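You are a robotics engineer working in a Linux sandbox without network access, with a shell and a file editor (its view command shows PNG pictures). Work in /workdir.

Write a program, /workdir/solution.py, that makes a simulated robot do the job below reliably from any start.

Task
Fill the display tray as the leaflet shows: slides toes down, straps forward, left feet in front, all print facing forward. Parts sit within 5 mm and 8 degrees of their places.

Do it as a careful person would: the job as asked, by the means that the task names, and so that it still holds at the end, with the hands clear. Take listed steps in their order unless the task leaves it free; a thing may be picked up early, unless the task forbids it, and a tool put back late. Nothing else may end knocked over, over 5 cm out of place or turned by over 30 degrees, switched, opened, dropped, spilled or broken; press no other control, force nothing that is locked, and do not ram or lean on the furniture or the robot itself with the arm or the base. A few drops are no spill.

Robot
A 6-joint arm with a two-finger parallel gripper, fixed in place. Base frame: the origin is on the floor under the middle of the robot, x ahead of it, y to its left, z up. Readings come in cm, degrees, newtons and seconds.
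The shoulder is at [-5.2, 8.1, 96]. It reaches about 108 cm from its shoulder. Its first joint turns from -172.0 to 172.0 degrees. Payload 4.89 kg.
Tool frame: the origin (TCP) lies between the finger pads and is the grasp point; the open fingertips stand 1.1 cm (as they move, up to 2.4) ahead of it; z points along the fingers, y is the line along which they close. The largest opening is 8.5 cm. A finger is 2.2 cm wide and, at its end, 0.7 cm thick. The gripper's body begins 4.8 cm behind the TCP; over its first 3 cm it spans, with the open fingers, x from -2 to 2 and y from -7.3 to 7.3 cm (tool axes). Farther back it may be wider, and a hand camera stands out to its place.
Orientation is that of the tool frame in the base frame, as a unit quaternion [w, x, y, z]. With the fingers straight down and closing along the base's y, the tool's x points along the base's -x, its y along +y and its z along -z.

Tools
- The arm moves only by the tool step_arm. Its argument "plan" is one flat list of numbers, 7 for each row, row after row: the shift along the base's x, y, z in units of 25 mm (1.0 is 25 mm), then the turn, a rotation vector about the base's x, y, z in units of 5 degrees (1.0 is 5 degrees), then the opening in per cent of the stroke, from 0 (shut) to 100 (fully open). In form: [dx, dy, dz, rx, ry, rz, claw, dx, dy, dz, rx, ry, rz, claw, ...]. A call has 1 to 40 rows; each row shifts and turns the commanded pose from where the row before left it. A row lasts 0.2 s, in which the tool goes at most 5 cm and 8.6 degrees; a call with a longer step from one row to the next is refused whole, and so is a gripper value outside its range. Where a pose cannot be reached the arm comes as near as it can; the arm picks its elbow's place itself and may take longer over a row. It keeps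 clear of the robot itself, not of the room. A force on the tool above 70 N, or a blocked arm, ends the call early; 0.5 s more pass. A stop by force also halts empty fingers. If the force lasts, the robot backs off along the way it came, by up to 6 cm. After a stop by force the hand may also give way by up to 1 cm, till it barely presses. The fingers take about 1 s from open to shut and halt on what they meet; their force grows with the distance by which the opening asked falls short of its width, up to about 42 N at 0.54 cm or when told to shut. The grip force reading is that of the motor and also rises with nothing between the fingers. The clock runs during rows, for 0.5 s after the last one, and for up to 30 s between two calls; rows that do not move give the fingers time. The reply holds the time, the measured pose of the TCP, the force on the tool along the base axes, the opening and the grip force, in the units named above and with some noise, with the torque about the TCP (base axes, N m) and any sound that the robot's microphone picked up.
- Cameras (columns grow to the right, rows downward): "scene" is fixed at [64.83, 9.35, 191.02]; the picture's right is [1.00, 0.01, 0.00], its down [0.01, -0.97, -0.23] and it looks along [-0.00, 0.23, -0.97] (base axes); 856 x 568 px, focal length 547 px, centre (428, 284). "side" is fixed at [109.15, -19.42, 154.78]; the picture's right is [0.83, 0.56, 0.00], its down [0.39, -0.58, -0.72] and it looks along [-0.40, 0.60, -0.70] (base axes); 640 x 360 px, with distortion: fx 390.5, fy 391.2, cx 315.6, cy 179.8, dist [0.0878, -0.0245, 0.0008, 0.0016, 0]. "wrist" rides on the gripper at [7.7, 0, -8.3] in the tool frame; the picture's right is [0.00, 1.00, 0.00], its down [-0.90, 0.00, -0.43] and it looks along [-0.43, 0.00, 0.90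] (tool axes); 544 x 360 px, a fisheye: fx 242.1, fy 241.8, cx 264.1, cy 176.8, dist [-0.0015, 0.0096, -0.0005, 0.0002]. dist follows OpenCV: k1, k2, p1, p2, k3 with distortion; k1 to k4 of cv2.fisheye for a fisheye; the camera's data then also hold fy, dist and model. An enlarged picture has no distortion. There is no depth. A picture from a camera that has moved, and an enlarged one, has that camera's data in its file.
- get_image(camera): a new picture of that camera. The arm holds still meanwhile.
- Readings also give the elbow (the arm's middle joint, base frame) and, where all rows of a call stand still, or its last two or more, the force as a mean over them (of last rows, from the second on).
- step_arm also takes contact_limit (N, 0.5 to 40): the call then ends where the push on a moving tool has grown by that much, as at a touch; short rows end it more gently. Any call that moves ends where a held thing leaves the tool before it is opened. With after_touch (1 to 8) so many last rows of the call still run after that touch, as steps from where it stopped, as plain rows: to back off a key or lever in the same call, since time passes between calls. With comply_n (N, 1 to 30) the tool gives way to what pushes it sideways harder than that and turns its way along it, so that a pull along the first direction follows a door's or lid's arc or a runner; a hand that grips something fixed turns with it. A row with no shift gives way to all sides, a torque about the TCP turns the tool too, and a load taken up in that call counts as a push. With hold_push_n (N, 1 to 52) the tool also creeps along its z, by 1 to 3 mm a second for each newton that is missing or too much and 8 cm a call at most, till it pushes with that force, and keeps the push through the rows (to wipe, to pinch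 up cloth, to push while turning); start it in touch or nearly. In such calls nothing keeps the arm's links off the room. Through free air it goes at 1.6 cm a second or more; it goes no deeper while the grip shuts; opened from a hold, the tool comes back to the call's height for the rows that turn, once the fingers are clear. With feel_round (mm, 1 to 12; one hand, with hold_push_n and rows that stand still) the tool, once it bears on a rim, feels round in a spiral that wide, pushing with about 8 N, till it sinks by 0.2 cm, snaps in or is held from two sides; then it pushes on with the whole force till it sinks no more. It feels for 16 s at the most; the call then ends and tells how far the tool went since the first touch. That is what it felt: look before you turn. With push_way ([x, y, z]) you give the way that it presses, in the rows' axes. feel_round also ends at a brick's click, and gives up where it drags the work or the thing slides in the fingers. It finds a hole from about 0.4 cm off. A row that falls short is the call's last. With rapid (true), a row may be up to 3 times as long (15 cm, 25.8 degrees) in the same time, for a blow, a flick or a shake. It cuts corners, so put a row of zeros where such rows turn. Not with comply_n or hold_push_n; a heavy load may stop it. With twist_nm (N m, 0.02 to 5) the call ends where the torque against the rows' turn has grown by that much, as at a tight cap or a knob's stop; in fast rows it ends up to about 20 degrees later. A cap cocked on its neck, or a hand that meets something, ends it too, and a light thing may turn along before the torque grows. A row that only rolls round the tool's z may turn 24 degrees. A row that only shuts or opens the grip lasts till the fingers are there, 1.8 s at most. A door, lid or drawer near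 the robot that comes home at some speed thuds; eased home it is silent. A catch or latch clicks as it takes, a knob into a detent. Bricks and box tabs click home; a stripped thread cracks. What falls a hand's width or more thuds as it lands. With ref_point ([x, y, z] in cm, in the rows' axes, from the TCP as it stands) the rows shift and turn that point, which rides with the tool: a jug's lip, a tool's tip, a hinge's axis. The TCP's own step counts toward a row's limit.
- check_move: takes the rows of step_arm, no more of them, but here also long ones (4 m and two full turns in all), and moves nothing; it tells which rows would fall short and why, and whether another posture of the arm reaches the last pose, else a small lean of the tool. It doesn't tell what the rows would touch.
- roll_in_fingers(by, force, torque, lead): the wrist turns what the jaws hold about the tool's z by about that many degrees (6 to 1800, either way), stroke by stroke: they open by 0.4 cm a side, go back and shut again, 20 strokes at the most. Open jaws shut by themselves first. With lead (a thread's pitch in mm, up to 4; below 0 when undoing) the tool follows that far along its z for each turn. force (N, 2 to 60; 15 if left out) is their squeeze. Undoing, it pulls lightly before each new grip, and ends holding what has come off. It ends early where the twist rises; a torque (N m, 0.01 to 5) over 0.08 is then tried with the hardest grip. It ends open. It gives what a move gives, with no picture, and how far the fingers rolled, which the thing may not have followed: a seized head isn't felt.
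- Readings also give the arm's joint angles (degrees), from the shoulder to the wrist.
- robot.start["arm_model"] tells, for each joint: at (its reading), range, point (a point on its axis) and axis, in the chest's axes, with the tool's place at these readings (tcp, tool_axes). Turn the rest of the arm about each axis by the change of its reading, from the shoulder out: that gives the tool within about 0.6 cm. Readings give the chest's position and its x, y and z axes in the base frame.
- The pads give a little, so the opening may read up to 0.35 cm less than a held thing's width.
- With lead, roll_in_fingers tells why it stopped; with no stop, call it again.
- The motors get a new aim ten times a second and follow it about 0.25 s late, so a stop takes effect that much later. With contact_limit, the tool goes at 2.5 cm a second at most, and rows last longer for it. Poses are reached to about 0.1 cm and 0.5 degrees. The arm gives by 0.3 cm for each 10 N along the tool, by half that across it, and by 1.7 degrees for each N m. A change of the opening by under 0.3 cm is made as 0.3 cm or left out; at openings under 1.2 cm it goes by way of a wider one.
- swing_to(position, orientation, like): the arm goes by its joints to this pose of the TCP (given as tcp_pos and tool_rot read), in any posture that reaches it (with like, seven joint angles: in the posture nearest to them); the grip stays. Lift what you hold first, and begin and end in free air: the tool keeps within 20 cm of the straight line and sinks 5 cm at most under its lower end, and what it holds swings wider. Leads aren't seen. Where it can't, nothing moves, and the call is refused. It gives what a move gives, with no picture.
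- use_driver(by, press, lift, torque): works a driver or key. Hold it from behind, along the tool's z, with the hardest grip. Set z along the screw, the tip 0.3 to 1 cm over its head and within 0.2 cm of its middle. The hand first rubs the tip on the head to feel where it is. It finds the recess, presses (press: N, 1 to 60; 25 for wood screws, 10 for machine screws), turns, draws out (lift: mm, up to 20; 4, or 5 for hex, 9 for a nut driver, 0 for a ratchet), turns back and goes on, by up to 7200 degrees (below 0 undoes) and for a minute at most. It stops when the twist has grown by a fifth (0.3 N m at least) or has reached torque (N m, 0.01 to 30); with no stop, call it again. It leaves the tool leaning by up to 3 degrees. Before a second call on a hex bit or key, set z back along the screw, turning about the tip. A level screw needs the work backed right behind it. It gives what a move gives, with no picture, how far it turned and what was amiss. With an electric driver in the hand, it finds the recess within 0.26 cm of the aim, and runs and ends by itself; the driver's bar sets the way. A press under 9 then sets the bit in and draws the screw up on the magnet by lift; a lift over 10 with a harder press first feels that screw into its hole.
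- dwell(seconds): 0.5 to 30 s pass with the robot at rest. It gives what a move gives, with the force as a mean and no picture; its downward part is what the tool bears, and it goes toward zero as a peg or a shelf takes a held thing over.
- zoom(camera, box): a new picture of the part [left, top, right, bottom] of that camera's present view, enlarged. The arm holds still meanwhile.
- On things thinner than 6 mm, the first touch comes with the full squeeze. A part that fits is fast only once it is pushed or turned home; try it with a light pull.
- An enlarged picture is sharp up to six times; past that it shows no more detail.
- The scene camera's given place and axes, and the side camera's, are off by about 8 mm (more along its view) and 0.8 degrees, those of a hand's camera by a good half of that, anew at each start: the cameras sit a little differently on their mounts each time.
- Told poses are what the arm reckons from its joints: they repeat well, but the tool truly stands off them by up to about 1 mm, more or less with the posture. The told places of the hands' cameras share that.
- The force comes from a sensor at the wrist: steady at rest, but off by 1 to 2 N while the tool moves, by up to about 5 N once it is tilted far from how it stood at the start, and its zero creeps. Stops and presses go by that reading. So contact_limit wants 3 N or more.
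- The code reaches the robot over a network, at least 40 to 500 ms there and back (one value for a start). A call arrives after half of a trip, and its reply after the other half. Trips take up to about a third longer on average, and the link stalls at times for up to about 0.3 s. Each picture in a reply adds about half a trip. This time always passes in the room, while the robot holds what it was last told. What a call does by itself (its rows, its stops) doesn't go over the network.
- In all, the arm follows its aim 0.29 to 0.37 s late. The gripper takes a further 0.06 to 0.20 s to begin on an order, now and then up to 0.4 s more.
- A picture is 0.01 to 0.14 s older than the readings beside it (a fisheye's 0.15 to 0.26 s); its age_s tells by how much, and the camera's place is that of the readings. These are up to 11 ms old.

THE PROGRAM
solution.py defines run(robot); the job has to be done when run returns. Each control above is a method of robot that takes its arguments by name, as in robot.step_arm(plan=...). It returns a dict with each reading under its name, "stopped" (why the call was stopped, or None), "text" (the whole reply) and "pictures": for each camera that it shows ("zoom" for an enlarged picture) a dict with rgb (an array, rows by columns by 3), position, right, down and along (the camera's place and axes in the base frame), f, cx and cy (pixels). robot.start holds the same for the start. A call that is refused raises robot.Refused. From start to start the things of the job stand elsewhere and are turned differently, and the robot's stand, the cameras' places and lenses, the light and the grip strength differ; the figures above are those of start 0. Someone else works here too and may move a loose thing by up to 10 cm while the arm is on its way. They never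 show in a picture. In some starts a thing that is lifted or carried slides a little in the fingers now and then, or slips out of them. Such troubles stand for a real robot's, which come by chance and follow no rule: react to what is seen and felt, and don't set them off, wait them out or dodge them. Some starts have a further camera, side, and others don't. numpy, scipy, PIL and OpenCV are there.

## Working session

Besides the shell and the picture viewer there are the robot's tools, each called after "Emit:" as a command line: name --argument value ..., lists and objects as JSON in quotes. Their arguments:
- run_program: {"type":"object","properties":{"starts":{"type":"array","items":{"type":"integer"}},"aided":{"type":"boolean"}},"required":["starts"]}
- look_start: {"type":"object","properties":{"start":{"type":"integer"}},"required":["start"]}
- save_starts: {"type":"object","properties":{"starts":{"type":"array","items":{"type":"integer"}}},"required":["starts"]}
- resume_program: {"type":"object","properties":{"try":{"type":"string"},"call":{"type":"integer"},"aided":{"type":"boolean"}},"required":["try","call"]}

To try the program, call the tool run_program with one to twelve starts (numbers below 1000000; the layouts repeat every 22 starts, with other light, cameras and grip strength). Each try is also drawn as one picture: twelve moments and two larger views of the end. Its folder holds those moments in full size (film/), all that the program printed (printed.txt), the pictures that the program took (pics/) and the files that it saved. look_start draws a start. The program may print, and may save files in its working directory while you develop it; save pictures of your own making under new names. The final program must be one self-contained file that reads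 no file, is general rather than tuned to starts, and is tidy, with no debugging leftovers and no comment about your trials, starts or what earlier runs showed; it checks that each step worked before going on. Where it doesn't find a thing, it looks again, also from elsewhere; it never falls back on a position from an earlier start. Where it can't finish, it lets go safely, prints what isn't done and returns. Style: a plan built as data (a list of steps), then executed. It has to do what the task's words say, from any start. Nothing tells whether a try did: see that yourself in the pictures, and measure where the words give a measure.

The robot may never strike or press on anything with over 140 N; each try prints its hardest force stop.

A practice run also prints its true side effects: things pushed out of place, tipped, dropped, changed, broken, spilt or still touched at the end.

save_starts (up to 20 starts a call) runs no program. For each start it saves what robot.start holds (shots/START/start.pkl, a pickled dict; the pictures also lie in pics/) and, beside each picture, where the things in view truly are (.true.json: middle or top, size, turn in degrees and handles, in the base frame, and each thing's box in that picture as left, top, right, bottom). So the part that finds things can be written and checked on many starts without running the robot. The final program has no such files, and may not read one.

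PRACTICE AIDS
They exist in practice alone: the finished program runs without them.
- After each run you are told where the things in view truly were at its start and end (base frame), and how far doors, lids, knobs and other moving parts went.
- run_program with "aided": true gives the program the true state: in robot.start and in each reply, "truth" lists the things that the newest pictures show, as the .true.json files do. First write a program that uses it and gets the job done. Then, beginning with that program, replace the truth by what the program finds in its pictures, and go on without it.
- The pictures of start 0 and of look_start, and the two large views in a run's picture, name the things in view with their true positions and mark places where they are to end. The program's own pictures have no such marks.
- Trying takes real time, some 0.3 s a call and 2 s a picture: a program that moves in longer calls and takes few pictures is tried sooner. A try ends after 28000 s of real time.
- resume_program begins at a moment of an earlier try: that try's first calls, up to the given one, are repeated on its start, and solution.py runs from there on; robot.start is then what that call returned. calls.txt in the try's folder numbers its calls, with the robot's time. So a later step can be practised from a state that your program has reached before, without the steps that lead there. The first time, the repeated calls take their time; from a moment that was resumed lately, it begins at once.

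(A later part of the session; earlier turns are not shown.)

View /workdir/v/a.png

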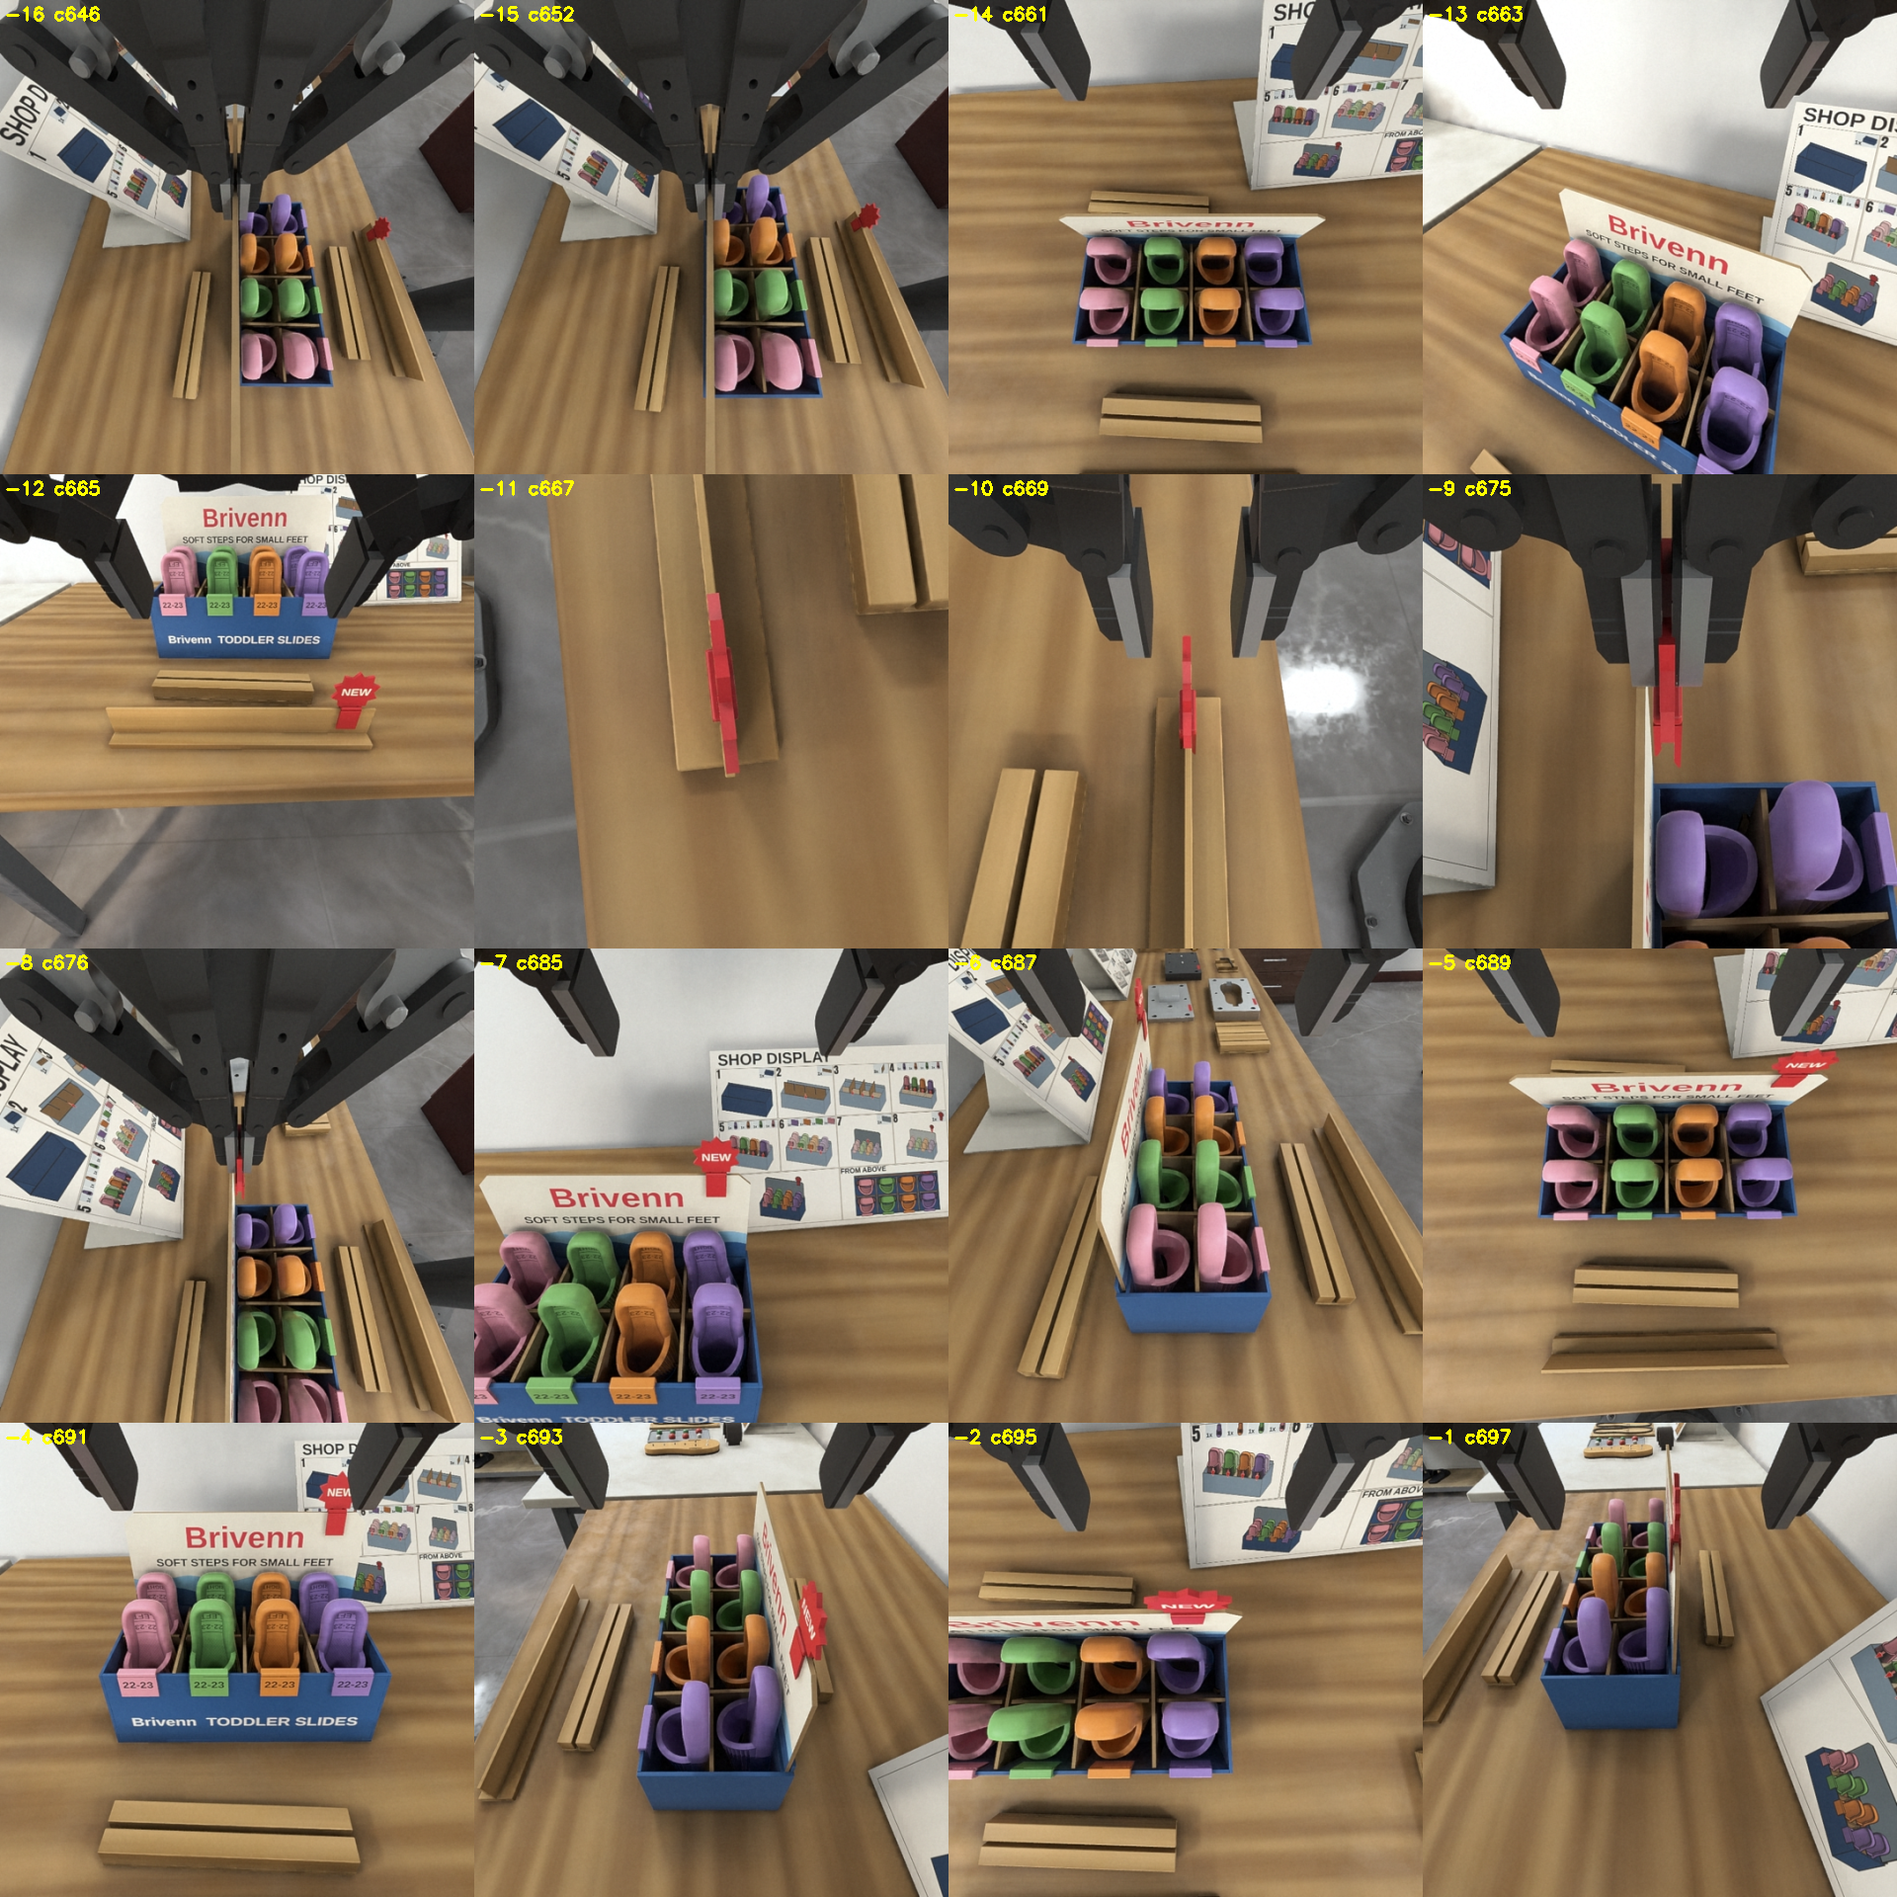

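```bash
cd /workdir && cat > dev/t_sits.py <<'E'
import re,glob,numpy as np
C=dict(pink=-10.2,green=-3.4,orange=3.4,purple=10.2); rows=[]
for f in sorted(glob.glob('/workdir/runs/0[567]*_start*/log.txt')):
    if int(f.split('/')[-2][:3])<55: continue
    for l in open(f):
        m=re.search(r'sits \S+ (\w+) (left|right) slide (\w+) err \[(.*?)\] true \[(.*?)\]',l)
        if m:
            e=np.array(m[4].split(),float); t=np.array(m[5].split(),float)
            rows.append((f.split('/')[-2],m[1],m[2],m[3],e,t[0]-C[m[1]],t[1]-(2.46 if m[2]=='right' else -3.11)))
print(len(rows))
E=np.array([r[4] for r in rows]); tx=np.array([r[5] for r in rows]); ty=np.array([r[6] for r in rows])
ok=(abs(tx)<1.2)&(abs(ty)<1.2)
for foot in('left','right'):
    k=ok&np.array([r[2]==foot for r in rows])
    A=np.c_[E[k],np.ones(k.sum())]; c=np.linalg.lstsq(A,tx[k],rcond=None)[0]
    print(foot,k.sum(),'true x mean/sd',tx[k].mean().round(3),tx[k].std().round(3),'coef',c.round(3),'res',(A@c-tx[k]).std().round(3),'ty',ty[k].mean().round(2),ty[k].std().round(2))
for r in sorted(rows,key=lambda r:-np.hypot(r[5],r[6]))[:25]: print(r[0],r[1],r[2],r[3],r[4],round(r[5],2),round(r[6],2))
E
python3 dev/t_sits.py; grep -h FINAL runs/06[289]*/log.txt | tr ' ' '\n' | grep '/' | cut -c1-4 | sort | uniq -c | sort -k2 -n | tr '\n' ' '
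```

```text
368
left 189 true x mean/sd -0.037 0.126 coef [-0.757  0.786  0.093 -0.015 -0.024 -0.027  0.159] res 0.091 ty 0.05 0.13
right 179 true x mean/sd 0.046 0.146 coef [-0.831  1.015 -0.039 -0.041 -0.024 -0.016  0.122] res 0.09 ty 0.1 0.1
068_start236 purple left False [-0.08 -0.22  0.07 -0.51  1.27  0.8 ] -0.04 -0.48
068_start236 purple left False [-0.07 -0.22  0.06 -0.51  1.28  0.8 ] -0.05 -0.47
068_start236 purple left False [-0.09 -0.22  0.07 -0.51  1.23  0.8 ] -0.03 -0.47
068_start236 purple left False [-0.11 -0.22  0.04 -0.51  1.22  0.8 ] -0.01 -0.45
062_start196 green right True [-0.05  0.08 -0.11  0.04  0.01  0.42] 0.39 0.21
062_start184 orange left True [ 0.05 -0.26 -0.21  0.57  4.03 -0.89] -0.39 0.16
068_start236 purple right True [ 0.27  0.06 -0.16  2.62 -0.24  0.39] -0.35 0.2
056_start162 orange left True [ 0.14 -0.19 -0.21 -0.37  2.09 -0.38] -0.37 0.1
056_start165 pink right True [-0.18  0.04  0.31 -2.3   0.02  3.46] 0.33 -0.19
057_start171 orange left True [ 0.22 -0.18 -0.17  0.1   1.41 -0.8 ] -0.31 0.22
069_start217 pink left True [ 0.03 -0.    0.03 -0.18  2.43  0.69] 0.3 0.21
062_start186 green right True [-0.02  0.12  0.04  0.09 -0.44  0.92] 0.32 0.14
069_start217 green right True [ 0.    0.13 -0.2   0.13  0.    0.37] 0.26 0.23
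057_start168 green left True [ 0.08 -0.27  0.02  1.67 -2.18  1.11] -0.26 0.22
069_start204 green right True [ 0.33 -0.08 -0.15  0.46 -0.04  1.18] -0.31 0.14
068_start295 orange right True [ 0.09 -0.17 -0.18  0.56 -0.51 -0.59] -0.24 0.24
062_start185 green right True [-0.11 -0.01 -0.1   1.78  0.11  2.16] 0.25 0.22
068_start228 green right True [-0.22 -0.16  0.27 -1.85 -0.89  3.11] 0.18 -0.27
062_start186 purple left True [-0.04 -0.26 -0.07  1.32  4.02  1.56] -0.25 0.2
068_start232 green right True [ 0.08  0.07  0.16 -2.13 -1.29  0.99] 0.3 -0.11
056_start163 purple right True [-0.06  0.08 -0.01  2.93 -3.86  2.79] 0.27 0.17
069_start274 green right True [-0.08  0.07  0.01  0.17  0.27  0.4 ] 0.31 -0.04
062_start191 orange right True [-0.2  -0.2   0.04 -1.61 -0.5   0.38] 0.31 0.03
062_start197 green right True [ 0.17 -0.02 -0.21 -3.08  0.16 -0.49] 0.31 -0.03
068_start257 green right True [-0.18  0.05  0.13  1.45 -2.19  1.26] 0.3 0.08
      1 -42.       1 -41.       1 -38.       1 -21.       1 -10.       7 -0.3      22 -0.2      60 -0.1       1 +17.       1 +22.       1 +24.       1 +41.       3 +0.4       8 +0.3      23 -0.0      24 +0.2      37 +0.0      63 +0.1 
```

```bash
cd /workdir; ls; wc -l src/*.py; cat src/f_slides.py
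```

```text
dev
log.txt
old
pics
runs
shots
solution.py
src
start0
v
   254 src/a_core.py
   379 src/b_vision.py
   257 src/c_things.py
   142 src/d_cell.py
   904 src/e_parts.py
   176 src/f_slides.py
   189 src/g_job.py
  2301 total


# -------------------------------------------------------------------------------------- the slides

def side_hold(y, tilt, roll, flip, gap, width):
    """Tilted toward the toe and rolled to one side, with the fingers' corners just over the table."""
    axes = turn(Y, roll) @ turn(X, tilt) @ DOWN @ turn(Z, 90 + flip)
    tips = np.vstack([fingertips(gap), fingertips(0.6 * width)])
    pose = axes @ shift(z=-fingertip(0.6 * width))
    return Hold(shift(0, y, 0.3 - apply(pose, tips)[:, 2].min()) @ pose, gap, width)


HEEL_HOLDS = [side_hold(-4.6, tilt, 0, 0, 6.0, 4.3) for tilt in (45, 52, 40)]
CARRY_HOLDS = [side_hold(1.0, tilt, roll, flip, 7.4, 5.55) for roll in (0, 20, -20)
               for tilt in (0, 15, -15, 30, -30, 40, -40) for flip in (0, 180)]


class Slide(Part):
    """A slide is stood up by its heel. Where the hand can't get at the heel, it is first laid elsewhere."""

    stages = ([(16, -0.35), (4, -0.35), (1.8, 0.08), (-0.1, 0.08)],)
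    ends, checks, least_share = (-1, 1.6), ((0, 5), (90, 38)), 0.24
    tolerance = (0.42, 0.7, 0.6, 5.5, 8, 6)
    mendings, footprint = HEEL_HOLDS, (7, 16.5)

    def __init__(self, cell, name, colour, foot):
        seat = shift(COLUMNS[colour]) @ shift(*FEET[foot], FLOOR + 7.45) @ turn(X, -90) @ turn(Y, 180)
        super().__init__(cell, name, seat, ((-2.3, -7.45, 0), (2.3, -1.3, 2)),
                         ((-2.9, -1.3, 0), (2.9, 4.1, 4.8)), ((-2.8, 4.1, 0), (2.8, 7.45, 2.4)))
        self.colour, self.foot, self.appearance = colour, foot, slide_appearance(colour, foot)
        self.cues = self.loose_cues = slide_cues(colour, foot)
        self.spot = None                         # where it is to be laid

    def candidates(self, views):
        found = scan(views, slide_pattern(self.colour), at(self.tray.pose), 60, np.arange(0, 180, 6), 0.4, 3)
        return [pose for score, pose in found if score > 0.5]

    def examine(self, pose):
        """Look at the slide of this colour that lies there, and read which foot it is.

        Glare can eat into its colour. If the print is not found, the outline is laid on edges of any kind.
        """
        view = self.cell.look_down(at(pose) + 2 * Z, 25, 12)
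        (score, rough), = scan([view], slide_pattern(self.colour), at(pose), 4, np.arange(0, 180, 5), 0.3)
        for channel, swings in ((self.colour, (0, 180)), ("hues", (-8, 0, 8, 172, 180, 188))):
            fits = [fit([view], slide_cues(channel, self.foot), rough @ turn(Z, swing), ON_TABLE) for swing in swings]
            pose, _ = max(fits, key=lambda item: item[1] + read_foot(view, item[0])[0])
            match, foot = read_foot(view, pose)
            if score > 0.55 and match > 0.55:
                slide = self.cell.parts[f"{self.colour} {foot} slide"]
                slide.locate(fit([view], slide_cues(channel, foot), pose, ON_TABLE, (0.3, 0.2, 0.12))[0])
                return slide is self
        return False

    def room(self, hold, pose):
        tool = pose @ hold.pose
        room = min(self.cell.room(shift(z=z) @ tool, hold.gap, self) for z in (0, 2.5, 5))
        return min(room, 2) - self.times_tried(tool)

    def ranked(self, holds, pose, least):
        """The holds for which the hand has room, best first."""
        rooms = [min(self.room(hold, pose), 1.2) - 0.01 * k for k, hold in enumerate(holds)]
        return [holds[k] for k in np.argsort(rooms)[::-1] if rooms[k] > least]

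    def ease(self):
        if self.pose is None or self.cramped:
            return -99
        if self.ranked(HEEL_HOLDS, self.pose, 0.5):
            return 2
        return min(1, max(self.room(hold, self.pose) for hold in CARRY_HOLDS))

    def suits(self, spot, holds):
        return any(all(self.room(hold, spot @ turn(Z, swing)) > 1.2 for swing in (-5, 5)) for hold in holds)

    def choose_hold(self):
        """The hold, and the spot to lay the slide on if it can't go to the tray with that hold."""
        for hold in self.ranked(HEEL_HOLDS, self.pose, 0.1 if self.cramped else 0.5):
            return hold, None
        bare = self.cell.bare_spots(self)
        for least, next_holds in product((0.3, -0.3), (HEEL_HOLDS[:1], CARRY_HOLDS[:2])):
            suits = cache(lambda k: self.suits(bare[k], next_holds))
            for hold, k in product(self.ranked(CARRY_HOLDS, self.pose, least), range(len(bare))):
                if suits(k) and self.room(hold, bare[k]) > 0.8:
                    return hold, bare[k]
        self.astray, self.cramped = self.cramped, True
        raise Trouble("the hand has no room to take it")

    def take(self):
        self.find()
        cell, (hold, self.spot) = self.cell, self.choose_hold()
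        cell.travel(drawn_in(shift(z=6) @ self.pose @ hold.pose), hold.gap)
        pose, share = fit([cell.snap(at(self.pose), 12)], self.cues, self.pose, (0.5, 0.5, 0, 0, 0, 3))
        if share < 0.25 or norm(at(pose) - at(self.pose)) > 0.7:
            raise Trouble("it has moved")
        if cell.lower(self.pose @ hold.pose, limit=6) > 0.5:
            self.tried += [self.pose @ hold.pose] * 2
            raise Trouble("the fingers met something over it")
        self.seize(hold, self.spot is None)
        cell.rise(6)
        self.sight()

    def sight(self, radius=12):
        """Measure how the slide, squeezed as it is, lies in the fingers; it may have swung. Returns the view."""
        view = self.cell.snap(apply(self.pose, (0, 1 + radius - 12, 2)), radius)
        squeeze = self.grip @ np.diag([1, self.cell.arm.width / self.hold.width, 1, 1]) @ self.local
        parts = [apply(squeeze, part) for part in SLIDE_PARTS[self.foot]]

        def fitted(swing, spread=(0.2, 0.6, 0.3, 6, 1, 2)):
            start = about((0, 0, 1.2), turn(Y, swing)) @ self.local
            return fit([view], lambda eye: [(self.colour, outline(parts, eye))], start, spread, held=True)

        local, share = fitted(0, (0.2, 0.6, 0.05, 4, 1, 2))
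        if share < 0.65:
            local, share = max(map(fitted, range(-36, 37, 12)), key=share_of)
        if share > 0.5:
            swing, self.local = norm(rotation_vector(local @ self.grip)), local
            if swing > 8:
                self.spot, self.ready = None, self.ready and self.grip[1, 2] > 0.6 and reachable(self.entry)
        return view

    def goal(self, height, behind=0.0, aside=0.0):
        """Near the floor the toe is swung back to the wall. Further forward, the slide would lean, or stop the clip."""
        swing = about((0, -2, 0), turn(X, -2 if height < 3 else 0))
        return super().goal(height, behind, aside) @ self.local @ swing @ self.grip

    def align(self):
        if not self.tray.track(self.sight(20)):
            raise Trouble("the tray has moved")
        if not self.ready:
            raise Trouble("it has swung in the fingers")

    def set_down(self):
        spot, self.spot = self.spot, None
        self.lay(self.rest() if spot is None else spot)

    def push_back(self):
        """Reach under the seated slide's strap with the shut fingers, and push its sole to the wall behind it."""
        fingers = turn(X, 75) @ DOWN @ turn(Z, 90) @ shift(z=-fingertip(0.3))
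        before, behind = (self.target @ shift(0, -0.6, z) @ fingers for z in (2.9, 2.1))
        self.approach(before, 0.3)
        self.cell.lower(behind, limit=6)
        self.cell.go([before, before @ shift(z=-4), before @ shift(z=-8)])

    def lies_well(self):
        """Whether it lies flat on the table, with room for one of the usual holds."""
        flat = self.pose[2, 2] > 0.97 and at(self.pose)[2] < TABLE + 0.6 and self.examine(on_table(self.pose))
        self.astray = not (flat and self.ease() > -0.3)
        return not self.astray

    def suits_next_hold(self, spot):
        return self.suits(spot, HEEL_HOLDS[:1])

    @cached_property
    def holds(self):
        """Across the heel, the middle and the toe, askew at the ends, and across the heel's thickness."""
        places = [(shift(0, y, 1) @ turn(Y, roll), gap, width, abs(y) / 25 + abs(roll) / 100)
                  for y, gap, width in ((-4.6, 6.0, 4.3), (1.0, 7.4, 5.55), (5.2, 7.2, 5.4)) for roll in (0, 20, -20)]
        places += [(shift(0, y, 1) @ turn(Z, skew), gap + abs(skew) / 30, width, 0.5 + abs(skew) / 100)
                   for y, gap, width in ((-5.7, 6.0, 4.3), (5.2, 7.0, 5.4)) for skew in range(-45, 46, 15)]
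        places += [(shift(0, -4.8, 1) @ turn(Y, 90), 4.0, 1.9, 0.3)]
        holds = []
        for (place, gap, width, cost), tilt, flip in product(places, range(0, 360, 15), (0, 180)):
            pose = place @ turn(X, tilt) @ DOWN @ turn(Z, 90 + flip) @ shift(z=0.9 - fingertip(width))
            if self.leaves_room(pose, gap) and self.laid(pose):
                holds.append(Hold(pose, gap, width, cost + self.laid(pose)[0][0]))
        return holds

    def measure(self, views):
        middle = apply(self.seat, (0, 0, 2.36))[:2]

        def cues(eye):
            marks = outline(SLIDE_PARTS[self.foot], eye)
            points, eye = apply(self.seat, marks[:, :3]), apply(self.seat, eye)
            at_rim = points + (eye - points) * np.maximum(RIM - points[:, 2:], 0) / (eye[2] - points[:, 2:])
            return [(self.colour, marks[np.all(abs(at_rim[:, :2] - middle) < (3.1, 2.55), axis=1)])]
        return fit(views, cues, self.target @ shift(z=-0.2), (0.4, 0.3, 0.4, 6, 4, 4), (1, 0.8, 0.5, 0.3, 0.2, 0.12))
```

```bash
cd /workdir; cat src/g_job.py
```

```text
# ----------------------------------------------------------------------------------------- the job

class Job(Cell):
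    """The tray, the parts and the steps that fill it."""

    def __init__(self, robot):
        super().__init__(robot)
        self.tray = Tray(self)
        self.unknown = Thing(self, ((-130, -130, 0), (130, 130, 18)))
        self.unknown.locate(shift(z=TABLE))
        self.leaflet = Thing(self, *LEAFLET_BOUNDS)
        self.overview, self.busy_with = [], None
        long_stand, header_stand = (Thing(self, ((-10, -1.8, 0), (10, 1.8, HOLDER_HEIGHT))) for _ in range(2))
        rack = Thing(self, ((-5.6, -5.4, 0), (5.6, 5.4, HOLDER_HEIGHT)))
        rail = Rail(self)
        parts = [LongDivider(self, "long divider", long_stand), Header(self, "header", header_stand),
                 Star(self, "star", rail)]
        parts += [ShortDivider(self, f"{side} short divider", column, rack) for side, column in SHORT_SIDES.items()]
        parts += [Slide(self, f"{colour} {foot} slide", colour, foot) for colour in COLUMNS for foot in FEET]
        parts += [Clip(self, f"{colour} clip", colour, shift(x, WALL / 2 - TRAY_Y, RIM), rail)
                  for colour, x in COLUMNS.items()]
        self.parts = {part.name: part for part in parts}
        self.plates = Thing(self, PLATES_BOUNDS)

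    def find_tray(self):
        for azimuth in (None, 0, 45, 90, -45, -90):
            if azimuth is None:
                view = self.look_overhead()
            else:
                view = self.look_down(SHOULDER + 70 * heading(azimuth) - 22 * Z, 48, 40)
            if self.tray.sight(view) and self.tray.sight(self.look_down(at(self.tray.pose), 48, 40)):
                self.overview = self.tray.calibrate()
            if self.overview:
                return
        raise Trouble("the tray is not to be found")

    def look_round(self, azimuth=0, pitch=12):
        return [self.tray.look(azimuth, pitch, 46, 34, spot=(x, 0, 2)) for x in (30, 0, -30)]

    def lookouts(self, part):
        """Fresh sets of views in which to look for a part."""
        if part.pose is not None:
            yield self.look_about(at(on_table(part.pose)), (0, 10), 35, 42, 28)
        for azimuth, pitch in ((0, 12), (25, 35)):
            self.overview = self.look_round(azimuth, pitch)
            yield self.overview

    def survey(self):
        self.overview += self.look_round()
        for name in ("header", "long divider", "middle short divider", "star"):
            self.parts[name].stand(self.parts[name].candidates(self.overview)[0])
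        behind, yaws = apply(self.tray.pose, (36, 20, 0)), yaw_of(self.tray.pose) + span(-24, 24, 3)
        self.leaflet.locate(scan(self.overview, LEAFLET_PATTERN, behind, 14, yaws, 0.5)[0][1])
        (score, pose), = scan(self.overview, PLATES_PATTERN, apply(self.tray.pose, (52, -6, 0)), 10, yaws, 0.5)
        self.plates.locate(pose if score > 0.3 else None)
        self.unknown.locate(None)
        spots = [(slide, pose) for slide in (self.parts[f"{colour} left slide"] for colour in COLUMNS)
                 for pose in slide.candidates(self.overview)[:2]]
        for slide, pose in sorted(spots, key=lambda spot: -bearing(outward(at(spot[1])))):
            slide.examine(pose)
        rail = self.parts["star"].holder
        _, found, pose = rail.inspect(FRONT)
        rail.locate(pose)
        for colour in COLUMNS:
            self.parts[f"{colour} clip"].locate(found.get(colour, pose) @ shift(z=CLIP_ON_RAIL))

    def bare_spots(self, part):
        """Poses, nearest first, at which a part's footprint lies on bare table."""
        half, step, centre = 120, 0.5, at(self.tray.pose)
        table = sum(plan_view(self.overview, name, shift(*centre), half, step)[0] for name in ("wood", *COLUMNS))
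        taken = cv2.erode(cv2.blur(np.minimum(table, 1).astype(np.float32), (4, 4)), np.ones((4, 4))) < 0.55
        points = centre + step * (grid(range(2 * half + 1), range(2 * half + 1), [half])[:, [1, 0, 2]] - half)
        for box in self.obstacles(part):
            taken |= distance_to(points + 0.5 * Z, [box]).reshape(taken.shape) < 0.6
        spots, place = [], apply(part.pose, part.middle)
        for swing in range(-165, 181, 15):
            yaw = yaw_of(self.tray.pose) + swing
            shape = cv2.boxPoints(((30.5, 30.5), np.divide(part.footprint, step), yaw))
            footprint = cv2.fillConvexPoly(np.zeros((61, 61), np.uint8), np.int32(shape), 1)
            bare = cv2.dilate(taken.astype(np.uint8), footprint, borderValue=1)[::4, ::4] == 0
            spots += [(norm(point - place) + abs(swing) / 8, shift(*point) @ turn(Z, yaw))
                      for point in points.reshape(*taken.shape, 3)[::4, ::4][bare]]
        return [pose for _, pose in sorted(spots, key=lambda item: item[0])]

    def draw_tray_near(self):
        """Slide the tray toward the robot if the header or the star could not be reached in their places."""
        tray, divider = self.tray, self.parts["long divider"]
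        for _ in range(3):
            lack = 0.6 - min(solve_arm(shift(z=part.stages[-1][0][0]) @ part.target @ part.usual.pose)[1]
                             for part in (self.parts["header"], self.parts["star"]))
            if lack <= 0:
                return
            boxes, inward = self.obstacles(tray, divider, divider.holder), bearing(-outward(at(tray.pose)))
            points = apply(tray.pose, tray.points(1.5))
            ways = [(lack + 0.4) / np.cos(np.radians(a)) * heading(inward + a) for a in (0, 12, -12, 24, -24)]
            tray.drag(max(ways, key=lambda way: min(2.5, distance_to(points + way, boxes).min())))
        raise Trouble("the tray stays out of reach")

    def install(self, *names):
        """Put those of these parts in their places that aren't there yet, the easiest first."""
        while waiting := [self.parts[name] for name in names if not self.parts[name].done]:
            if self.busy_with not in waiting or self.busy_with.cramped and not self.busy_with.astray:
                self.busy_with = max(waiting, key=lambda part: part.ease())
            if not any(self.busy_with.advance() for _ in range(12)):
                raise Trouble("it does not sit well")
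            self.busy_with = None

    def review(self):
        """Look over the filled tray, and mark each part that doesn't seem to sit well as not done."""
        left, above, front, right = self.tray.views(((-90, 38), (0, 5), (0, 50), (90, 38)), 35, 21)
        for part in self.parts.values():
            if not isinstance(part, Divider):
                part.judge([left, above, right] if isinstance(part, Slide) else [above, front])

    def persist(self, action, arguments):
        """Do a step of the plan, and take it up again after each trouble. Returns the last trouble if it fails."""
        trouble = None
        for _ in range(TRIES):
            try:
                if trouble:
                    self.recover()
                return action(self, *arguments)
            except Exception as error:
                trouble = f"{self.busy_with.name}: {error}" if self.busy_with else str(error)
        return trouble

    def note_loss(self):
        """Feel whether the fingers still hold their part. If not, it is astray."""
        part = self.held
        if part:
            with suppress(EmptyHand):
                self.arm.grip(0)
                return
            part.locate(part.pose, astray=True)
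        self.arm.grip(max(self.arm.gap, min(self.arm.width + 1.5, STROKE)))

    def recover(self):
        """After a trouble: get clear, and find the tray again."""
        self.note_loss()
        self.arm.follow([drawn_in(pose) for pose in straight(self.arm.pose, shift(z=6) @ self.arm.pose, 1.5)], touch=15)
        if self.unknown.pose is None:
            self.tray.find()

    def give_up(self):
        """Set down whatever the fingers hold, on bare table if it can be, and lift the hand clear."""
        self.note_loss()
        if part := self.held:
            with suppress(Trouble):
                way = next((at(spot) - apply(part.pose, part.middle) for spot in self.bare_spots(part)), np.zeros(3))
                self.travel(drawn_in(shift(*way[:2], 4 - part.height_at(part.pose)) @ self.arm.pose))
            with suppress(Trouble):
                self.lower(shift(z=-part.height_at(part.pose)) @ self.arm.pose)
            part.locate(part.pose)
            self.arm.grip(STROKE)
        with suppress(Trouble):
            self.rise(10)


TRIES = 9
SHORT_DIVIDERS = [f"{side} short divider" for side in SHORT_SIDES]
RIGHT_FEET = [f"{colour} right slide" for colour in COLUMNS]
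LEFT_FEET = [f"{colour} left slide" for colour in COLUMNS]
CLIPS = [f"{colour} clip" for colour in COLUMNS]
PLAN = [
    ("find the tray", Job.find_tray, []),
    ("find the parts", Job.survey, []),
    ("long divider", Job.install, ["long divider"]),
    ("tray within reach", Job.draw_tray_near, []),
    ("short dividers", Job.install, SHORT_DIVIDERS),
    ("right feet in the back row", Job.install, RIGHT_FEET),
    ("left feet in the front row", Job.install, LEFT_FEET),
    ("size clips", Job.install, CLIPS),
    ("header", Job.install, ["header"]),
    ("star", Job.install, ["star"]),
    ("look over the tray", Job.review, []),
    ("put right what has shifted", Job.install, RIGHT_FEET + LEFT_FEET + CLIPS + ["header", "star"]),
]


def run(robot):
    job = Job(robot)
    for number, (_, action, arguments) in enumerate(PLAN):
        if trouble := job.persist(action, arguments):
            job.give_up()
            print(f"Stopped ({trouble}). Not done: {', '.join(step[0] for step in PLAN[number:])}.")
            return
    print("The tray is filled.")
```

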